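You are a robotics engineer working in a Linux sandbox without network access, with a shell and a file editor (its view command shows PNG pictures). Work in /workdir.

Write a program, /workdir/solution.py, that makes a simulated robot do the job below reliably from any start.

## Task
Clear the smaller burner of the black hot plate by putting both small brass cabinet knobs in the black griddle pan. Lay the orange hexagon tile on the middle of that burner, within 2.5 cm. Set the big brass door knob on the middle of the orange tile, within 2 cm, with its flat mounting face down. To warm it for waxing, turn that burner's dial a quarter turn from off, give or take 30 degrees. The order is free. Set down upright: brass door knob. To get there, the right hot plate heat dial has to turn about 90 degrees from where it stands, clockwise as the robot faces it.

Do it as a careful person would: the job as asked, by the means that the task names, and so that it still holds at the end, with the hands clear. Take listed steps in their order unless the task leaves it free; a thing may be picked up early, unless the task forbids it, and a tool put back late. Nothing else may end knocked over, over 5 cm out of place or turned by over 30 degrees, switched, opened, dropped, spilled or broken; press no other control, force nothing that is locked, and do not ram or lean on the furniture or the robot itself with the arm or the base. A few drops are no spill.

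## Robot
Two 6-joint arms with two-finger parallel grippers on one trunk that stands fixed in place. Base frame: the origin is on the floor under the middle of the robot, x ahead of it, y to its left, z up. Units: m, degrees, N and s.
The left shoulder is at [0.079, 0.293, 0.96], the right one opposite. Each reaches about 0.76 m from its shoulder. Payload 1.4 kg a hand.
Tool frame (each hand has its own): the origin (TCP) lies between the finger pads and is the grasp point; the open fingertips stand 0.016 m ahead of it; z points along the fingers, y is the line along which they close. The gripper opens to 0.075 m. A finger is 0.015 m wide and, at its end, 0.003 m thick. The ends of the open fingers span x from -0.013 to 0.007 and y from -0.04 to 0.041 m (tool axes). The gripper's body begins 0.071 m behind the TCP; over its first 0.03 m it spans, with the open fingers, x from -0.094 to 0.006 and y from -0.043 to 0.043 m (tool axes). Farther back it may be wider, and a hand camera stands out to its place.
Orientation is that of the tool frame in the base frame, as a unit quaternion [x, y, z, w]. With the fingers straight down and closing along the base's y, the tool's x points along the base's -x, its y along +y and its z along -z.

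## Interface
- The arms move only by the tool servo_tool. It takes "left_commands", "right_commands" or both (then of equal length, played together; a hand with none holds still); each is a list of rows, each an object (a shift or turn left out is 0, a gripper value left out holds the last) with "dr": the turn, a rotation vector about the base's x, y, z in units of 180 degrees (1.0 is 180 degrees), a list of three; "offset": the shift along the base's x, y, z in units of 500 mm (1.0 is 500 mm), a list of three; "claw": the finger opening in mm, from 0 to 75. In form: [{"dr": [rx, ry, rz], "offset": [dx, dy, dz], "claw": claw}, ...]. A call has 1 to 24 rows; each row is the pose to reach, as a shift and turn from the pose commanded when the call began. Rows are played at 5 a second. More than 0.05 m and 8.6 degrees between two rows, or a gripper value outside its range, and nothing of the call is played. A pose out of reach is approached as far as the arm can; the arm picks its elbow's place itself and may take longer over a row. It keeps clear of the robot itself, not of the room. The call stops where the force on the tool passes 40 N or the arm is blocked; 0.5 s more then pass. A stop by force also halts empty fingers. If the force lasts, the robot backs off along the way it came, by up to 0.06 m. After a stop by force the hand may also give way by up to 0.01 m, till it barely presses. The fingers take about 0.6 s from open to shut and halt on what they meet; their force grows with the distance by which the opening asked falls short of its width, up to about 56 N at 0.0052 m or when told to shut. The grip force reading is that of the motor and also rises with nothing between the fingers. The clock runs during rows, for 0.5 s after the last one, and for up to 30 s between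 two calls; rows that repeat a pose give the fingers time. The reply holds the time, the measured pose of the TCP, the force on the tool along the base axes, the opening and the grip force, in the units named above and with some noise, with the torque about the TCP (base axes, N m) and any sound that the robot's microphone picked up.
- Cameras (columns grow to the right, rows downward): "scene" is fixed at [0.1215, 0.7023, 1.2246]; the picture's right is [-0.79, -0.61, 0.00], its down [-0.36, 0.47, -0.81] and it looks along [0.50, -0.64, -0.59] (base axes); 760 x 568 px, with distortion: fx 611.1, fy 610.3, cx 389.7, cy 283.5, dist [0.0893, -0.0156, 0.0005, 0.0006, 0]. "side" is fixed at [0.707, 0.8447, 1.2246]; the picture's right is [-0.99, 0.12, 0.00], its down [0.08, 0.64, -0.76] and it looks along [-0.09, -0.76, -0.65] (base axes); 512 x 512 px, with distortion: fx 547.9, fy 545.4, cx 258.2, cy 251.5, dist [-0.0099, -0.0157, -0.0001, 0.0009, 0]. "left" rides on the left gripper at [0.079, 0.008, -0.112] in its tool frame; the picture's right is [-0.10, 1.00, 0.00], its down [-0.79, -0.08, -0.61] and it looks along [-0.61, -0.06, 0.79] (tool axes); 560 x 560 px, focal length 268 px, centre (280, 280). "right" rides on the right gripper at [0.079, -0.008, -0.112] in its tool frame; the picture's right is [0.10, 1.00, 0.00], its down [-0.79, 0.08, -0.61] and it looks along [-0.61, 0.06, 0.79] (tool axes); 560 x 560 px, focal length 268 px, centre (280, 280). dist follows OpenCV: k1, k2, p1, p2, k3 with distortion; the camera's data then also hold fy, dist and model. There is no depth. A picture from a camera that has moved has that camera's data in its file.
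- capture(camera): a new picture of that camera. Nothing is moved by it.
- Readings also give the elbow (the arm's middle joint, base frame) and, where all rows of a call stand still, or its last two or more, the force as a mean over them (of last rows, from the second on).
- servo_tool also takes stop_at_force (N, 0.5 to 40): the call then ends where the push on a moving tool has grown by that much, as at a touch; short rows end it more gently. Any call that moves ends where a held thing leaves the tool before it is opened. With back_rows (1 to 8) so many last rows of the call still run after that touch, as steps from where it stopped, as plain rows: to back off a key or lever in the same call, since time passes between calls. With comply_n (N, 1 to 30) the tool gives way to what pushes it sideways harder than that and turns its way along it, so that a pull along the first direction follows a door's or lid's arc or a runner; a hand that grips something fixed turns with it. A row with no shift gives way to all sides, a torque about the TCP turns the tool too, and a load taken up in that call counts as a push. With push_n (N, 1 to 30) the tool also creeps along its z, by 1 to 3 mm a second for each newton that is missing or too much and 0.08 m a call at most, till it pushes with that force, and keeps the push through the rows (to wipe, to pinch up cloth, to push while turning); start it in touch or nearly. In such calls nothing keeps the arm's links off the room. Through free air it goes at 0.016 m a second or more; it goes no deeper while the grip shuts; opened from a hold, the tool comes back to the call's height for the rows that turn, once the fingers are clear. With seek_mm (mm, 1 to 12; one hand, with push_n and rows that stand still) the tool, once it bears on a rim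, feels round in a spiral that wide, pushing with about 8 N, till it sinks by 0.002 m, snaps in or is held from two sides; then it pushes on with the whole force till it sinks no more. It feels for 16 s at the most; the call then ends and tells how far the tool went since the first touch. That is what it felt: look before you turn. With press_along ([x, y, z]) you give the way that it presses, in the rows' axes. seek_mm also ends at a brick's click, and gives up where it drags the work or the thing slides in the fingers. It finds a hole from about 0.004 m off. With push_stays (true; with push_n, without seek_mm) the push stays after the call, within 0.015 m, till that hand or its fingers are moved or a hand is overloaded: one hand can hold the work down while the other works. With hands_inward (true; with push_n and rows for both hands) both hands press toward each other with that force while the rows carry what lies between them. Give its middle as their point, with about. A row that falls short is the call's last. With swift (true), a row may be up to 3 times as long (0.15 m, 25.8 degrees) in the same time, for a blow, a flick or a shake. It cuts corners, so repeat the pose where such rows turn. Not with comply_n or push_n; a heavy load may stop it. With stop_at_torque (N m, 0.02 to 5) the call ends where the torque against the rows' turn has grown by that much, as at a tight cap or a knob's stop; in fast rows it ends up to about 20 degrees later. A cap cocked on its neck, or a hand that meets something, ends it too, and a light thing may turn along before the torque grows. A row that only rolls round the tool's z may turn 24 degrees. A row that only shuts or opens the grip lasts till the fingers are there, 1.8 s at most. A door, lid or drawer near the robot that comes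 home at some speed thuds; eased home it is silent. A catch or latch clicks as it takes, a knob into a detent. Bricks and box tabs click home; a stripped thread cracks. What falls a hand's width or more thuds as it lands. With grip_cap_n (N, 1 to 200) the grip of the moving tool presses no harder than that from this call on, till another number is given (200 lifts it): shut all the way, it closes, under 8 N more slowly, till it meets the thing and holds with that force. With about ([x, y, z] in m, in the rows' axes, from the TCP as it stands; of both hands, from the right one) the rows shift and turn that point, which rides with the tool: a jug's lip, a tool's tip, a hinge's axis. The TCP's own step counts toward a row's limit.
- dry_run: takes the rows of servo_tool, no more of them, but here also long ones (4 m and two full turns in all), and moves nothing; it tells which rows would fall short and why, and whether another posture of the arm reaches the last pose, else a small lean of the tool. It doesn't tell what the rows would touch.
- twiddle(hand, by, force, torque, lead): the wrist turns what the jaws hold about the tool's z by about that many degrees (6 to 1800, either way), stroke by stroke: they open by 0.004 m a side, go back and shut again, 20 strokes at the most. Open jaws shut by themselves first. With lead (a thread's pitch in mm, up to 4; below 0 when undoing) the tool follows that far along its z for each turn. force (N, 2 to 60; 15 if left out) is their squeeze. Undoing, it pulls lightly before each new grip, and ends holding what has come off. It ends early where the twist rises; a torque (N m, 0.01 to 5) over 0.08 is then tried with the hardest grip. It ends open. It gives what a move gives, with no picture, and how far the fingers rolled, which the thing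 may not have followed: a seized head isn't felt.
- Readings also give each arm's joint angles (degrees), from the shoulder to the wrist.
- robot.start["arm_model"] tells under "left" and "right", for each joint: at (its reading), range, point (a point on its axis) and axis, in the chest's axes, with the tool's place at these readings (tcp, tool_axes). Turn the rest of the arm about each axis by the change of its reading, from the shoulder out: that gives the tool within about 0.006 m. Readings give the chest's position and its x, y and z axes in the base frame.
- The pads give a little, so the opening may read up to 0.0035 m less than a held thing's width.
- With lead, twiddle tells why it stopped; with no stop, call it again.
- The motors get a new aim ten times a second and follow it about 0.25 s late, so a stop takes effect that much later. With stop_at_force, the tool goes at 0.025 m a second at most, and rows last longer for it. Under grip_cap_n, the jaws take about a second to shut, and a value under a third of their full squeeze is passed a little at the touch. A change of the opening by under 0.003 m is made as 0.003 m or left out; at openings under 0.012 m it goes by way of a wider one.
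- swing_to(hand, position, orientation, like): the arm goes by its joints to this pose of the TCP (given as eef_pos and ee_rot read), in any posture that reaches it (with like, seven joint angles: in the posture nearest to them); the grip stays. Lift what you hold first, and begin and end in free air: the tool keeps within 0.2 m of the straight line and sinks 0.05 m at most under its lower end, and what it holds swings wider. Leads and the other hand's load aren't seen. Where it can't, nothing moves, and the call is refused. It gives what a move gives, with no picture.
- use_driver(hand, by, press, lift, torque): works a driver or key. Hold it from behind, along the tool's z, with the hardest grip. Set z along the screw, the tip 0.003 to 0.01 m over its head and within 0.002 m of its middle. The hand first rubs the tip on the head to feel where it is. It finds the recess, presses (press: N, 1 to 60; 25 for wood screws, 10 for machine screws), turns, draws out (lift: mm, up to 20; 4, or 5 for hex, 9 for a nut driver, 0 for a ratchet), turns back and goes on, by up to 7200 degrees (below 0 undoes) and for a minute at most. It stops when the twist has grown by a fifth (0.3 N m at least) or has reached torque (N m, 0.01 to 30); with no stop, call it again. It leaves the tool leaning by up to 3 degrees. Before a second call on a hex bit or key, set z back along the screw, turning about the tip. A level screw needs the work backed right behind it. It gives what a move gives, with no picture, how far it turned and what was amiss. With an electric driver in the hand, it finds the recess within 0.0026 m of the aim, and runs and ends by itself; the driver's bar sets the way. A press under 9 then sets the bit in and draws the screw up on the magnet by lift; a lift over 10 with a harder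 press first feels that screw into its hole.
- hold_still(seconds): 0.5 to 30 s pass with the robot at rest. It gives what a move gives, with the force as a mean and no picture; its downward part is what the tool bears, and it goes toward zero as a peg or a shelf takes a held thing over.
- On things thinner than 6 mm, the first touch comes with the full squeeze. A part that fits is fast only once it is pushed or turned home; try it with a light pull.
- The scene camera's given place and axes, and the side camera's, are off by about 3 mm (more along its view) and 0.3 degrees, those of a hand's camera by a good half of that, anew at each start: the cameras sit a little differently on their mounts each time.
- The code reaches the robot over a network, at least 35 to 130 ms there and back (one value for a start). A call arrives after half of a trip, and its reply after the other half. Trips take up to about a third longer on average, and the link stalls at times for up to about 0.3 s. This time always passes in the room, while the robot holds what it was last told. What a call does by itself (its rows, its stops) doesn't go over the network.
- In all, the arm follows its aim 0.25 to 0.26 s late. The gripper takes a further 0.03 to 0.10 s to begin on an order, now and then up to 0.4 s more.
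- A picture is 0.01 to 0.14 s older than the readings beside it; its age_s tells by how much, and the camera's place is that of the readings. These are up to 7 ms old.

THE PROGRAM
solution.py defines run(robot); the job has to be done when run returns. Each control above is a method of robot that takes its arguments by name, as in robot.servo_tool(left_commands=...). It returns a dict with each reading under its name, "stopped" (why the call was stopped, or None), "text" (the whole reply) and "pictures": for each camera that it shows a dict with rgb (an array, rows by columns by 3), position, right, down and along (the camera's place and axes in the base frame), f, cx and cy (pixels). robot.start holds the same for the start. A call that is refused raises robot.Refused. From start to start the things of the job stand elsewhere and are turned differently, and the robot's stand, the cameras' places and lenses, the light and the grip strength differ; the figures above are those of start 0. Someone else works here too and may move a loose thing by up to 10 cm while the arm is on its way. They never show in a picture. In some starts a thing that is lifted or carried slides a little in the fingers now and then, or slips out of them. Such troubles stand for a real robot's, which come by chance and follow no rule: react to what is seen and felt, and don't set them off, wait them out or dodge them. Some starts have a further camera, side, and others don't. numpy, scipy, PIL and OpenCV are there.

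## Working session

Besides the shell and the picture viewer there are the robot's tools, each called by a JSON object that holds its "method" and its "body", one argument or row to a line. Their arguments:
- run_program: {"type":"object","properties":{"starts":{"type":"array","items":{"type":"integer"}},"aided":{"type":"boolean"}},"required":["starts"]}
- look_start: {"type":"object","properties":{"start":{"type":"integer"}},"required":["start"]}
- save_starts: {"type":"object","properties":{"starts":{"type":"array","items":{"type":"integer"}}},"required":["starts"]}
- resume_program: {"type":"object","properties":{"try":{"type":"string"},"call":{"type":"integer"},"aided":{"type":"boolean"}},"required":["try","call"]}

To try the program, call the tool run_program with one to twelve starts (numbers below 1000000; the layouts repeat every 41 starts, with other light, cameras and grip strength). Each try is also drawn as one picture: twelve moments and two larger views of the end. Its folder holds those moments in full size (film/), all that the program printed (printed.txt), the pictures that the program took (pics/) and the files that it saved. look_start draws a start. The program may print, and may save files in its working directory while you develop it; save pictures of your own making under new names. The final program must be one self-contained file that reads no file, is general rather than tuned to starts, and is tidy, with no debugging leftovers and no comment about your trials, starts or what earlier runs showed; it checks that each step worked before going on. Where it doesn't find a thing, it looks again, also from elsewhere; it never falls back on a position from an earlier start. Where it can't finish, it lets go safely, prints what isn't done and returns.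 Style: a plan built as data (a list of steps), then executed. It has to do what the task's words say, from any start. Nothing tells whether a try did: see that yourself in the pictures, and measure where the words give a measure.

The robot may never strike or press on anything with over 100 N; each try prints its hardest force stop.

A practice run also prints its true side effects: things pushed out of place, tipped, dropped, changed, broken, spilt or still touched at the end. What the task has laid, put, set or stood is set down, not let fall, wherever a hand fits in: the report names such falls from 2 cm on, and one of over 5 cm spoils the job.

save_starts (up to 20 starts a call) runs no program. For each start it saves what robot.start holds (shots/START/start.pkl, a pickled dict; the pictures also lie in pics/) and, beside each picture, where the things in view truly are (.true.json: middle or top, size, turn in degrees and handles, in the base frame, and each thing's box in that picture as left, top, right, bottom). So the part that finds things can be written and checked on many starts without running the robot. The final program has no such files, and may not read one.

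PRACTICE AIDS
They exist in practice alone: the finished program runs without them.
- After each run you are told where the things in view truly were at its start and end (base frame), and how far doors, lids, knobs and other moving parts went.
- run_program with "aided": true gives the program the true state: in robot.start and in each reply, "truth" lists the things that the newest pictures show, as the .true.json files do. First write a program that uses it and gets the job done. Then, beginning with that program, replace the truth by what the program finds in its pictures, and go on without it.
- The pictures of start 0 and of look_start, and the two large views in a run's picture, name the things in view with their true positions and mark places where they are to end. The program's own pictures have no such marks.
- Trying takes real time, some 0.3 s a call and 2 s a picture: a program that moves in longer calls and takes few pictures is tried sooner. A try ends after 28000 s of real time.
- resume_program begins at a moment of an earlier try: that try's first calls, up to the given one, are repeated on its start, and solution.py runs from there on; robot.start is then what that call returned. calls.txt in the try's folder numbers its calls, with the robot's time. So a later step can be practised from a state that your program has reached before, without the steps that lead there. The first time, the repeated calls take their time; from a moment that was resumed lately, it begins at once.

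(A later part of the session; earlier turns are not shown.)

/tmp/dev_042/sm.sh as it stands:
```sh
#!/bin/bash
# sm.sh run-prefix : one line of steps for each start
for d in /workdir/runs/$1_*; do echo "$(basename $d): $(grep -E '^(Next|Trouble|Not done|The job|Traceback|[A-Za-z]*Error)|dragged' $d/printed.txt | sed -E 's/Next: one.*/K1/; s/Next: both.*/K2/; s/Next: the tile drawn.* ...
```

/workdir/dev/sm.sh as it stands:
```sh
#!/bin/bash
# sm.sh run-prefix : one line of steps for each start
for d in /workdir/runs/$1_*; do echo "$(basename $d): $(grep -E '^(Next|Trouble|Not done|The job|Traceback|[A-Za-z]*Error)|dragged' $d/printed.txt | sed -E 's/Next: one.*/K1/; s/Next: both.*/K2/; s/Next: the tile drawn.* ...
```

{"method": "run_program", "body": {
  "starts": [200,201,202,203,204,205,206,207,208,209,210,225],
  "aided": true
}}

```text
start 200: the program ran to its end; ended at 343 s after 171 calls; force stops 0; side effects: none; picture: runs/054_start200/film.png
truly, at the start (base frame, m): cabinet knob middle [0.509, -0.396, 0.527], turned 135.0 degrees; griddle pan middle [0.709, -0.331, 0.537], turned -75.0 degrees; cabinet knob middle [0.566, -0.424, 0.527], turned 135.0 degrees; hexagon floor tile middle [0.269, -0.509, 0.493], turned 135.0 degrees; right plate top [0.534, -0.442, 0.515], turned -135.0 degrees; brass door knob middle [0.374, -0.575, 0.472], turned -8.0 degrees; right hot plate heat dial middle [0.434, -0.342, 0.479], turned to 210.0 degrees (shut 210.0, open 0.0); soda cup middle [0.11, -0.711, 0.815], turned 135.0 degrees; finish nail box middle [0.269, -0.509, 0.465], turned 135.0 degrees
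truly, at the end (base frame, m): cabinet knob middle [0.635, -0.29, 0.532], turned 148.0 degrees; griddle pan middle [0.709, -0.331, 0.537], turned -75.0 degrees; cabinet knob middle [0.636, -0.225, 0.532], turned 155.0 degrees; hexagon floor tile middle [0.54, -0.444, 0.518], turned -154.0 degrees; right plate top [0.534, -0.442, 0.515], turned -135.0 degrees; brass door knob middle [0.545, -0.445, 0.554], turned 15.0 degrees; right hot plate heat dial middle [0.434, -0.342, 0.479], turned to 130.2 degrees (shut 210.0, open 0.0); soda cup middle [0.11, -0.711, 0.815], turned 135.0 degrees
truly, parts that move: right hot plate heat dial turns from 210 (shut) to 0 (open) degrees: 210 at the start, 130.2 to 210 on the way, 130.2 at the end; left hot plate heat dial turns from 210 (shut) to 0 (open) degrees: 210 at the start, 210 to 210 on the way, 210 at the end; microwave door turns from 0 (shut) to 100 (open) degrees: 0 at the start, 0 to 0 on the way, 0 at the end

start 201: the program ran to its end; ended at 315 s after 147 calls; force stops 0; side effects: none; picture: runs/054_start201/film.png
truly, at the start (base frame, m): cabinet knob middle [0.54, -0.02, 0.527], turned 180.0 degrees; griddle pan middle [0.636, 0.167, 0.537], turned -30.0 degrees; cabinet knob middle [0.6, 0.0, 0.527], turned 180.0 degrees; hexagon floor tile middle [0.45, -0.27, 0.493], turned 180.0 degrees; right plate top [0.59, -0.035, 0.515], turned -90.0 degrees; brass door knob middle [0.559, -0.256, 0.472], turned 85.0 degrees; right hot plate heat dial middle [0.449, -0.035, 0.479], turned to 210.0 degrees (shut 210.0, open 0.0); soda cup middle [0.48, -0.525, 0.815], turned 180.0 degrees; finish nail box middle [0.45, -0.27, 0.465], turned 180.0 degrees; takeout box middle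 [0.65, -0.56, 0.77], turned -90.0 degrees; left hot plate heat dial middle [0.449, 0.215, 0.479], turned to 210.0 degrees (shut 210.0, open 0.0); hot plate middle [0.585, 0.09, 0.477], turned -90.0 degrees; microwave door middle [0.398, -0.664, 0.591], turned to 0.0 degrees (shut 0.0, open 100.0)
truly, at the end (base frame, m): cabinet knob middle [0.571, 0.168, 0.532], turned -162.0 degrees; griddle pan middle [0.636, 0.167, 0.537], turned -30.0 degrees; cabinet knob middle [0.536, 0.205, 0.532], turned -163.0 degrees; hexagon floor tile middle [0.591, -0.033, 0.518], turned -122.0 degrees; right plate top [0.59, -0.035, 0.515], turned -90.0 degrees; brass door knob middle [0.59, -0.032, 0.554], turned 100.0 degrees; right hot plate heat dial middle [0.449, -0.035, 0.479], turned to 122.0 degrees (shut 210.0, open 0.0); soda cup middle [0.48, -0.525, 0.815], turned 180.0 degrees
truly, parts that move: right hot plate heat dial turns from 210 (shut) to 0 (open) degrees: 210 at the start, 122 to 210 on the way, 122 at the end; left hot plate heat dial turns from 210 (shut) to 0 (open) degrees: 210 at the start, 210 to 210 on the way, 210 at the end; microwave door turns from 0 (shut) to 100 (open) degrees: 0 at the start, 0 to 0 on the way, 0 at the end

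start 202: the program ran to its end; ended at 325 s after 146 calls; force stops 0; side effects: none; picture: runs/054_start202/film.png
truly, at the start (base frame, m): cabinet knob middle [0.54, 0.08, 0.527], turned 180.0 degrees; griddle pan middle [0.636, 0.267, 0.537], turned -30.0 degrees; cabinet knob middle [0.6, 0.1, 0.527], turned 180.0 degrees; hexagon floor tile middle [0.45, -0.17, 0.493], turned 180.0 degrees; right plate top [0.59, 0.065, 0.515], turned -90.0 degrees; brass door knob middle [0.575, -0.128, 0.472], turned 161.0 degrees; right hot plate heat dial middle [0.449, 0.065, 0.479], turned to 210.0 degrees (shut 210.0, open 0.0); soda cup middle [0.48, -0.425, 0.815], turned 180.0 degrees; left hot plate heat dial middle [0.449, 0.315, 0.479], turned to 210.0 degrees (shut 210.0, open 0.0); finish nail box middle [0.45, -0.17, 0.465], turned 180.0 degrees; hot plate middle [0.585, 0.19, 0.477], turned -90.0 degrees; takeout box middle [0.65, -0.46, 0.77], turned -90.0 degrees
truly, at the end (base frame, m): cabinet knob middle [0.569, 0.267, 0.532], turned -158.0 degrees; griddle pan middle [0.635, 0.267, 0.537], turned -30.0 degrees; cabinet knob middle [0.607, 0.303, 0.532], turned -158.0 degrees; hexagon floor tile middle [0.592, 0.066, 0.518], turned -118.0 degrees; right plate top [0.59, 0.065, 0.515], turned -90.0 degrees; brass door knob middle [0.595, 0.066, 0.554], turned 146.0 degrees; right hot plate heat dial middle [0.448, 0.065, 0.479], turned to 116.4 degrees (shut 210.0, open 0.0); soda cup middle [0.48, -0.425, 0.815], turned 180.0 degrees
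truly, parts that move: right hot plate heat dial turns from 210 (shut) to 0 (open) degrees: 210 at the start, 116.4 to 210 on the way, 116.4 at the end; left hot plate heat dial turns from 210 (shut) to 0 (open) degrees: 210 at the start, 210 to 210 on the way, 210 at the end; microwave door turns from 0 (shut) to 100 (open) degrees: 0 at the start, 0 to 0 on the way, 0 at the end

start 203: the program ran to its end; ended at 383 s after 166 calls; force stops 0; side effects: none; picture: runs/054_start203/film.png
truly, at the start (base frame, m): cabinet knob middle [0.54, 0.18, 0.527], turned -180.0 degrees; griddle pan middle [0.636, 0.367, 0.537], turned -30.0 degrees; cabinet knob middle [0.6, 0.2, 0.527], turned -180.0 degrees; hexagon floor tile middle [0.45, -0.07, 0.493], turned 180.0 degrees; right plate top [0.59, 0.165, 0.515], turned -90.0 degrees; brass door knob middle [0.556, -0.081, 0.472], turned 67.0 degrees; right hot plate heat dial middle [0.449, 0.165, 0.479], turned to 210.0 degrees (shut 210.0, open 0.0); soda cup middle [0.48, -0.325, 0.815], turned 180.0 degrees; finish nail box middle [0.45, -0.07, 0.465], turned 180.0 degrees; left hot plate heat dial middle [0.449, 0.415, 0.479], turned to 210.0 degrees (shut 210.0, open 0.0); hot plate middle [0.585, 0.29, 0.477], turned -90.0 degrees; takeout box middle [0.65, -0.36, 0.77], turned -90.0 degrees
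truly, at the end (base frame, m): cabinet knob middle [0.572, 0.372, 0.532], turned -158.0 degrees; griddle pan middle [0.635, 0.367, 0.537], turned -30.0 degrees; cabinet knob middle [0.541, 0.407, 0.532], turned -157.0 degrees; hexagon floor tile middle [0.596, 0.165, 0.518], turned -115.0 degrees; right plate top [0.59, 0.165, 0.515], turned -90.0 degrees; brass door knob middle [0.596, 0.166, 0.554], turned 113.0 degrees; right hot plate heat dial middle [0.448, 0.165, 0.479], turned to 119.0 degrees (shut 210.0, open 0.0); soda cup middle [0.48, -0.325, 0.815], turned 180.0 degrees; takeout box middle [0.52, -0.54, 0.76], turned -90.0 degrees; microwave door middle [0.398, -0.464, 0.591], turned to 0.0 degrees (shut 0.0, open 100.0); takeout box middle [0.65, -0.36, 0.77], turned -90.0 degrees
truly, parts that move: right hot plate heat dial turns from 210 (shut) to 0 (open) degrees: 210 at the start, 118.9 to 210 on the way, 119 at the end; left hot plate heat dial turns from 210 (shut) to 0 (open) degrees: 210 at the start, 210 to 210 on the way, 210 at the end; microwave door turns from 0 (shut) to 100 (open) degrees: 0 at the start, 0 to 0 on the way, 0 at the end

start 204: the program ran to its end; ended at 291 s after 137 calls; force stops 0; side effects: none; picture: runs/054_start204/film.png
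truly, at the start (base frame, m): cabinet knob middle [0.54, -0.02, 0.527], turned 180.0 degrees; griddle pan middle [0.636, 0.167, 0.537], turned -30.0 degrees; cabinet knob middle [0.6, 0.0, 0.527], turned 180.0 degrees; hexagon floor tile middle [0.45, -0.27, 0.493], turned 180.0 degrees; right plate top [0.59, -0.035, 0.515], turned -90.0 degrees; brass door knob middle [0.556, -0.315, 0.472], turned -155.0 degrees; right hot plate heat dial middle [0.449, -0.035, 0.479], turned to 210.0 degrees (shut 210.0, open 0.0); soda cup middle [0.48, -0.525, 0.815], turned 180.0 degrees; finish nail box middle [0.45, -0.27, 0.465], turned 180.0 degrees; left hot plate heat dial middle [0.449, 0.215, 0.479], turned to 210.0 degrees (shut 210.0, open 0.0); hot plate middle [0.585, 0.09, 0.477], turned -90.0 degrees; takeout box middle [0.65, -0.56, 0.77], turned -90.0 degrees
truly, at the end (base frame, m): cabinet knob middle [0.567, 0.173, 0.532], turned -165.0 degrees; griddle pan middle [0.636, 0.167, 0.537], turned -30.0 degrees; cabinet knob middle [0.544, 0.229, 0.532], turned -160.0 degrees; hexagon floor tile middle [0.593, -0.033, 0.518], turned -125.0 degrees; right plate top [0.59, -0.035, 0.515], turned -90.0 degrees; brass door knob middle [0.59, -0.032, 0.554], turned -129.0 degrees; right hot plate heat dial middle [0.449, -0.035, 0.479], turned to 119.8 degrees (shut 210.0, open 0.0); soda cup middle [0.48, -0.525, 0.815], turned 180.0 degrees
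truly, parts that move: right hot plate heat dial turns from 210 (shut) to 0 (open) degrees: 210 at the start, 119.8 to 210 on the way, 119.8 at the end; left hot plate heat dial turns from 210 (shut) to 0 (open) degrees: 210 at the start, 210 to 210 on the way, 210 at the end; microwave door turns from 0 (shut) to 100 (open) degrees: 0 at the start, 0 to 0 on the way, 0 at the end

start 205: the program ran to its end; ended at 363 s after 174 calls; force stops 0; side effects: none; picture: runs/054_start205/film.png
truly, at the start (base frame, m): cabinet knob middle [0.59, 0.03, 0.527], turned 180.0 degrees; griddle pan middle [0.686, 0.217, 0.537], turned -30.0 degrees; cabinet knob middle [0.65, 0.05, 0.527], turned 180.0 degrees; hexagon floor tile middle [0.5, -0.22, 0.493], turned 180.0 degrees; right plate top [0.64, 0.015, 0.515], turned -90.0 degrees; brass door knob middle [0.619, -0.248, 0.472], turned 51.0 degrees; right hot plate heat dial middle [0.499, 0.015, 0.479], turned to 210.0 degrees (shut 210.0, open 0.0); soda cup middle [0.53, -0.475, 0.815], turned 180.0 degrees; finish nail box middle [0.5, -0.22, 0.465], turned 180.0 degrees; left hot plate heat dial middle [0.499, 0.265, 0.479], turned to 210.0 degrees (shut 210.0, open 0.0); hot plate middle [0.635, 0.14, 0.477], turned -90.0 degrees
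truly, at the end (base frame, m): cabinet knob middle [0.619, 0.219, 0.532], turned -162.0 degrees; griddle pan middle [0.686, 0.217, 0.537], turned -30.0 degrees; cabinet knob middle [0.591, 0.279, 0.532], turned -160.0 degrees; hexagon floor tile middle [0.645, 0.014, 0.518], turned -131.0 degrees; right plate top [0.64, 0.015, 0.515], turned -90.0 degrees; brass door knob middle [0.648, 0.014, 0.554], turned 57.0 degrees; right hot plate heat dial middle [0.498, 0.015, 0.479], turned to 120.5 degrees (shut 210.0, open 0.0); soda cup middle [0.53, -0.475, 0.815], turned 180.0 degrees
truly, parts that move: right hot plate heat dial turns from 210 (shut) to 0 (open) degrees: 210 at the start, 120.5 to 210 on the way, 120.5 at the end; left hot plate heat dial turns from 210 (shut) to 0 (open) degrees: 210 at the start, 210 to 210 on the way, 210 at the end; microwave door turns from 0 (shut) to 100 (open) degrees: 0 at the start, 0 to 0 on the way, 0 at the end

start 206: the program ran to its end; ended at 463 s after 232 calls; force stops 0; side effects: none; picture: runs/054_start206/film.png
truly, at the start (base frame, m): cabinet knob middle [0.467, 0.226, 0.527], turned -135.0 degrees; griddle pan middle [0.402, 0.426, 0.537], turned 15.0 degrees; cabinet knob middle [0.495, 0.283, 0.527], turned -135.0 degrees; hexagon floor tile middle [0.58, -0.014, 0.493], turned -135.0 degrees; right plate top [0.513, 0.251, 0.515], turned -45.0 degrees; brass door knob middle [0.655, 0.095, 0.472], turned -87.0 degrees; right hot plate heat dial middle [0.413, 0.151, 0.479], turned to 210.0 degrees (shut 210.0, open 0.0); left hot plate heat dial middle [0.236, 0.328, 0.479], turned to 210.0 degrees (shut 210.0, open 0.0); hot plate middle [0.42, 0.336, 0.477],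 turned -45.0 degrees; finish nail box middle [0.58, -0.014, 0.465], turned -135.0 degrees
truly, at the end (base frame, m): cabinet knob middle [0.366, 0.404, 0.532], turned -100.0 degrees; griddle pan middle [0.402, 0.426, 0.537], turned 15.0 degrees; cabinet knob middle [0.368, 0.458, 0.532], turned -90.0 degrees; hexagon floor tile middle [0.516, 0.253, 0.518], turned -83.0 degrees; right plate top [0.512, 0.25, 0.515], turned -45.0 degrees; brass door knob middle [0.521, 0.252, 0.554], turned -44.0 degrees; right hot plate heat dial middle [0.412, 0.151, 0.479], turned to 121.7 degrees (shut 210.0, open 0.0)
truly, parts that move: right hot plate heat dial turns from 210 (shut) to 0 (open) degrees: 210 at the start, 121.7 to 210 on the way, 121.7 at the end; left hot plate heat dial turns from 210 (shut) to 0 (open) degrees: 210 at the start, 210 to 210 on the way, 210 at the end; microwave door turns from 0 (shut) to 100 (open) degrees: 0 at the start, 0 to 0 on the way, 0 at the end

start 207: the program ran to its end; ended at 352 s after 171 calls; force stops 0; side effects: none; picture: runs/054_start207/film.png
truly, at the start (base frame, m): cabinet knob middle [0.54, -0.02, 0.527], turned 180.0 degrees; griddle pan middle [0.636, 0.167, 0.537], turned -30.0 degrees; cabinet knob middle [0.6, 0.0, 0.527], turned 180.0 degrees; hexagon floor tile middle [0.45, -0.27, 0.493], turned 180.0 degrees; right plate top [0.59, -0.035, 0.515], turned -90.0 degrees; brass door knob middle [0.579, -0.294, 0.472], turned 31.0 degrees; right hot plate heat dial middle [0.449, -0.035, 0.479], turned to 210.0 degrees (shut 210.0, open 0.0); soda cup middle [0.48, -0.525, 0.815], turned 180.0 degrees; creamer jar lid middle [0.528, 0.622, 0.534], turned -110.0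 degrees; finish nail box middle [0.45, -0.27, 0.465], turned 180.0 degrees; plate middle [0.485, 0.47, 0.451], turned 180.0 degrees; takeout box middle [0.65, -0.56, 0.77], turned -90.0 degrees; creamer jar middle [0.528, 0.622, 0.489], turned -110.0 degrees; left hot plate heat dial middle [0.449, 0.215, 0.479], turned to 210.0 degrees (shut 210.0, open 0.0); sugar jar lid middle [0.535, 0.779, 0.554], turned -110.0 degrees; microwave door middle [0.398, -0.664, 0.591], turned to 0.0 degrees (shut 0.0, open 100.0)
truly, at the end (base frame, m): cabinet knob middle [0.573, 0.169, 0.532], turned -161.0 degrees; griddle pan middle [0.636, 0.167, 0.537], turned -30.0 degrees; cabinet knob middle [0.537, 0.205, 0.532], turned -166.0 degrees; hexagon floor tile middle [0.595, -0.036, 0.518], turned -120.0 degrees; right plate top [0.59, -0.035, 0.515], turned -90.0 degrees; brass door knob middle [0.596, -0.034, 0.554], turned 58.0 degrees; right hot plate heat dial middle [0.448, -0.035, 0.479], turned to 120.1 degrees (shut 210.0, open 0.0); soda cup middle [0.48, -0.525, 0.815], turned 180.0 degrees
truly, parts that move: right hot plate heat dial turns from 210 (shut) to 0 (open) degrees: 210 at the start, 120.1 to 210 on the way, 120.1 at the end; left hot plate heat dial turns from 210 (shut) to 0 (open) degrees: 210 at the start, 210 to 210 on the way, 210 at the end; microwave door turns from 0 (shut) to 100 (open) degrees: 0 at the start, 0 to 0 on the way, 0 at the end

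start 208: the program ran to its end; ended at 383 s after 173 calls; force stops 0; side effects: none; picture: runs/054_start208/film.png
truly, at the start (base frame, m): cabinet knob middle [0.59, 0.13, 0.527], turned 180.0 degrees; griddle pan middle [0.686, 0.317, 0.537], turned -30.0 degrees; cabinet knob middle [0.65, 0.15, 0.527], turned 180.0 degrees; hexagon floor tile middle [0.5, -0.12, 0.493], turned 180.0 degrees; right plate top [0.64, 0.115, 0.515], turned -90.0 degrees; brass door knob middle [0.599, -0.178, 0.472], turned -8.0 degrees; right hot plate heat dial middle [0.499, 0.115, 0.479], turned to 210.0 degrees (shut 210.0, open 0.0); soda cup middle [0.53, -0.375, 0.815], turned 180.0 degrees; left hot plate heat dial middle [0.499, 0.365, 0.479], turned to 210.0 degrees (shut 210.0, open 0.0); takeout box middle [0.7, -0.41, 0.77], turned -90.0 degrees; finish nail box middle [0.5, -0.12, 0.465], turned 180.0 degrees; hot plate middle [0.635, 0.24, 0.477], turned -90.0 degrees; microwave door middle [0.448, -0.514, 0.591], turned to 0.0 degrees (shut 0.0, open 100.0)
truly, at the end (base frame, m): cabinet knob middle [0.619, 0.319, 0.532], turned -160.0 degrees; griddle pan middle [0.686, 0.317, 0.537], turned -30.0 degrees; cabinet knob middle [0.647, 0.379, 0.532], turned -157.0 degrees; hexagon floor tile middle [0.648, 0.115, 0.518], turned -155.0 degrees; right plate top [0.64, 0.115, 0.515], turned -90.0 degrees; brass door knob middle [0.647, 0.115, 0.554], turned 45.0 degrees; right hot plate heat dial middle [0.499, 0.115, 0.479], turned to 118.6 degrees (shut 210.0, open 0.0); soda cup middle [0.53, -0.375, 0.815], turned 180.0 degrees; microwave door middle [0.448, -0.514, 0.591], turned to 0.0 degrees (shut 0.0, open 100.0); takeout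 box middle [0.57, -0.59, 0.76], turned -90.0 degrees
truly, parts that move: right hot plate heat dial turns from 210 (shut) to 0 (open) degrees: 210 at the start, 118.6 to 210 on the way, 118.6 at the end; left hot plate heat dial turns from 210 (shut) to 0 (open) degrees: 210 at the start, 210 to 210 on the way, 210 at the end; microwave door turns from 0 (shut) to 100 (open) degrees: 0 at the start, 0 to 0 on the way, 0 at the end

start 209: the program ran to its end; ended at 301 s after 144 calls; force stops 0; side effects: none; picture: runs/054_start209/film.png
truly, at the start (base frame, m): cabinet knob middle [0.54, -0.02, 0.527], turned 180.0 degrees; griddle pan middle [0.636, 0.167, 0.537], turned -30.0 degrees; cabinet knob middle [0.6, 0.0, 0.527], turned 180.0 degrees; hexagon floor tile middle [0.45, -0.27, 0.493], turned 180.0 degrees; right plate top [0.59, -0.035, 0.515], turned -90.0 degrees; brass door knob middle [0.549, -0.214, 0.472], turned -165.0 degrees; right hot plate heat dial middle [0.449, -0.035, 0.479], turned to 210.0 degrees (shut 210.0, open 0.0); soda cup middle [0.48, -0.525, 0.815], turned 180.0 degrees; left hot plate heat dial middle [0.449, 0.215, 0.479], turned to 210.0 degrees (shut 210.0, open 0.0); finish nail box middle [0.45, -0.27, 0.465], turned 180.0 degrees; hot plate middle [0.585, 0.09, 0.477], turned -90.0 degrees; takeout box middle [0.65, -0.56, 0.77], turned -90.0 degrees
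truly, at the end (base frame, m): cabinet knob middle [0.575, 0.168, 0.532], turned -161.0 degrees; griddle pan middle [0.636, 0.167, 0.537], turned -30.0 degrees; cabinet knob middle [0.534, 0.204, 0.532], turned -163.0 degrees; hexagon floor tile middle [0.594, -0.034, 0.518], turned -121.0 degrees; right plate top [0.59, -0.035, 0.515], turned -90.0 degrees; brass door knob middle [0.595, -0.033, 0.554], turned -148.0 degrees; right hot plate heat dial middle [0.448, -0.035, 0.479], turned to 122.3 degrees (shut 210.0, open 0.0); soda cup middle [0.48, -0.525, 0.815], turned 180.0 degrees
truly, parts that move: right hot plate heat dial turns from 210 (shut) to 0 (open) degrees: 210 at the start, 122.3 to 210 on the way, 122.3 at the end; left hot plate heat dial turns from 210 (shut) to 0 (open) degrees: 210 at the start, 210 to 210 on the way, 210 at the end; microwave door turns from 0 (shut) to 100 (open) degrees: 0 at the start, 0 to 0 on the way, 0 at the end

start 210: the program ran to its end; ended at 309 s after 150 calls; force stops 0; side effects: none; picture: runs/054_start210/film.png
truly, at the start (base frame, m): cabinet knob middle [0.59, 0.03, 0.527], turned 180.0 degrees; griddle pan middle [0.686, 0.217, 0.537], turned -30.0 degrees; cabinet knob middle [0.65, 0.05, 0.527], turned 180.0 degrees; hexagon floor tile middle [0.5, -0.22, 0.493], turned 180.0 degrees; right plate top [0.64, 0.015, 0.515], turned -90.0 degrees; brass door knob middle [0.608, -0.169, 0.472], turned -41.0 degrees; right hot plate heat dial middle [0.499, 0.015, 0.479], turned to 210.0 degrees (shut 210.0, open 0.0); soda cup middle [0.53, -0.475, 0.815], turned 180.0 degrees; left hot plate heat dial middle [0.499, 0.265, 0.479], turned to 210.0 degrees (shut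 210.0, open 0.0); finish nail box middle [0.5, -0.22, 0.465], turned 180.0 degrees; takeout box middle [0.7, -0.51, 0.77], turned -90.0 degrees; hot plate middle [0.635, 0.14, 0.477], turned -90.0 degrees; microwave door middle [0.448, -0.614, 0.591], turned to 0.0 degrees (shut 0.0, open 100.0); takeout box middle [0.57, -0.69, 0.76], turned -90.0 degrees
truly, at the end (base frame, m): cabinet knob middle [0.619, 0.219, 0.532], turned -167.0 degrees; griddle pan middle [0.685, 0.216, 0.537], turned -30.0 degrees; cabinet knob middle [0.596, 0.278, 0.532], turned -161.0 degrees; hexagon floor tile middle [0.644, 0.016, 0.518], turned -128.0 degrees; right plate top [0.639, 0.015, 0.515], turned -90.0 degrees; brass door knob middle [0.647, 0.017, 0.554], turned -55.0 degrees; right hot plate heat dial middle [0.498, 0.015, 0.479], turned to 122.5 degrees (shut 210.0, open 0.0); soda cup middle [0.53, -0.475, 0.815], turned 180.0 degrees
truly, parts that move: right hot plate heat dial turns from 210 (shut) to 0 (open) degrees: 210 at the start, 122.5 to 210 on the way, 122.5 at the end; left hot plate heat dial turns from 210 (shut) to 0 (open) degrees: 210 at the start, 210 to 210 on the way, 210 at the end; microwave door turns from 0 (shut) to 100 (open) degrees: 0 at the start, 0 to 0 on the way, 0 at the end

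start 225: the program ran to its end; ended at 572 s after 271 calls; force stops 0; side effects: none; picture: runs/054_start225/film.png
truly, at the start (base frame, m): cabinet knob middle [0.64, 0.08, 0.527], turned 180.0 degrees; griddle pan middle [0.736, 0.267, 0.537], turned -30.0 degrees; cabinet knob middle [0.7, 0.1, 0.527], turned 180.0 degrees; hexagon floor tile middle [0.55, -0.17, 0.493], turned 180.0 degrees; right plate top [0.69, 0.065, 0.515], turned -90.0 degrees; brass door knob middle [0.687, -0.189, 0.472], turned -136.0 degrees; right hot plate heat dial middle [0.549, 0.065, 0.479], turned to 210.0 degrees (shut 210.0, open 0.0); soda cup middle [0.58, -0.425, 0.815], turned 180.0 degrees; finish nail box middle [0.55, -0.17, 0.465], turned 180.0 degrees; left hot plate heat dial middle [0.549, 0.315, 0.479], turned to 210.0 degrees (shut 210.0, open 0.0)
truly, at the end (base frame, m): cabinet knob middle [0.661, 0.275, 0.532], turned -166.0 degrees; griddle pan middle [0.723, 0.27, 0.537], turned -35.0 degrees; cabinet knob middle [0.628, 0.311, 0.532], turned -160.0 degrees; hexagon floor tile middle [0.655, 0.07, 0.518], turned -126.0 degrees; right plate top [0.662, 0.073, 0.515], turned -95.0 degrees; brass door knob middle [0.656, 0.068, 0.554], turned -107.0 degrees; right hot plate heat dial middle [0.521, 0.085, 0.479], turned to 117.9 degrees (shut 210.0, open 0.0); soda cup middle [0.58, -0.425, 0.815], turned 180.0 degrees
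truly, parts that move: right hot plate heat dial turns from 210 (shut) to 0 (open) degrees: 210 at the start, 117.9 to 210 on the way, 117.9 at the end; left hot plate heat dial turns from 210 (shut) to 0 (open) degrees: 210 at the start, 210 to 210 on the way, 210 at the end; microwave door turns from 0 (shut) to 100 (open) degrees: 0 at the start, 0 to 0 on the way, 0 at the end
```

```bash
cd /workdir/dev; ./sm.sh 054; grep -h "Trouble" ../runs/054*/printed.txt | sort | uniq -c; grep -h "too high" ../runs/054*/printed.txt | tr '\n' ' '; grep -h cpu ../runs/054*/printed.txt | tr '\n' ' '
```

```text
054_start200: K1 K2 draw draw lay door dial dial DONE 
054_start201: K1 K2 draw draw lay door dial DONE 
054_start202: K1 K2 draw lay door dial DONE 
054_start203: K1 K2 draw lay door door dial DONE 
054_start204: K1 K2 draw lay door dial DONE 
054_start205: K1 K2 draw draw lay door dial dial DONE 
054_start206: K1 K2 {the second cabinet knob is no longer where it was} K2 draw draw lay door (drag) door (drag) door {the left arm was stopped: stopped in row 4 (left hand): the held thing} door dial DONE 
054_start207: K1 K2 {the first cabinet knob is no longer where it was} K2 draw lay door dial dial DONE 
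054_start208: K1 K2 draw lay door door dial DONE 
054_start209: K1 K2 draw lay door dial DONE 
054_start210: K1 K2 draw lay door dial DONE 
054_start225: K1 K2 K2 draw lay nudge door (drag) door (drag) door door dial DONE 
      1 Trouble: the first cabinet knob is no longer where it was
      1 Trouble: the left arm was stopped: stopped in row 4 (left hand): the held thing left the tool; the commanded pose is now the measured one
      1 Trouble: the second cabinet knob is no longer where it was
too high -0.4 too high 0.5 too high 0.5 too high 0.4 too high 0.4 too high 0.7 too high -1.1 too high -1.7 too high 6.4 too high -0.7 too high 2.1 too high -0.5 too high -0.8 too high -0.8 too high -0.0 too high -0.3 too high -0.3 cpu 83 cpu 87 cpu 86 cpu 95 cpu 84 cpu 87 cpu 114 cpu 100 cpu 92 cpu 87 cpu 79 cpu 125 
```

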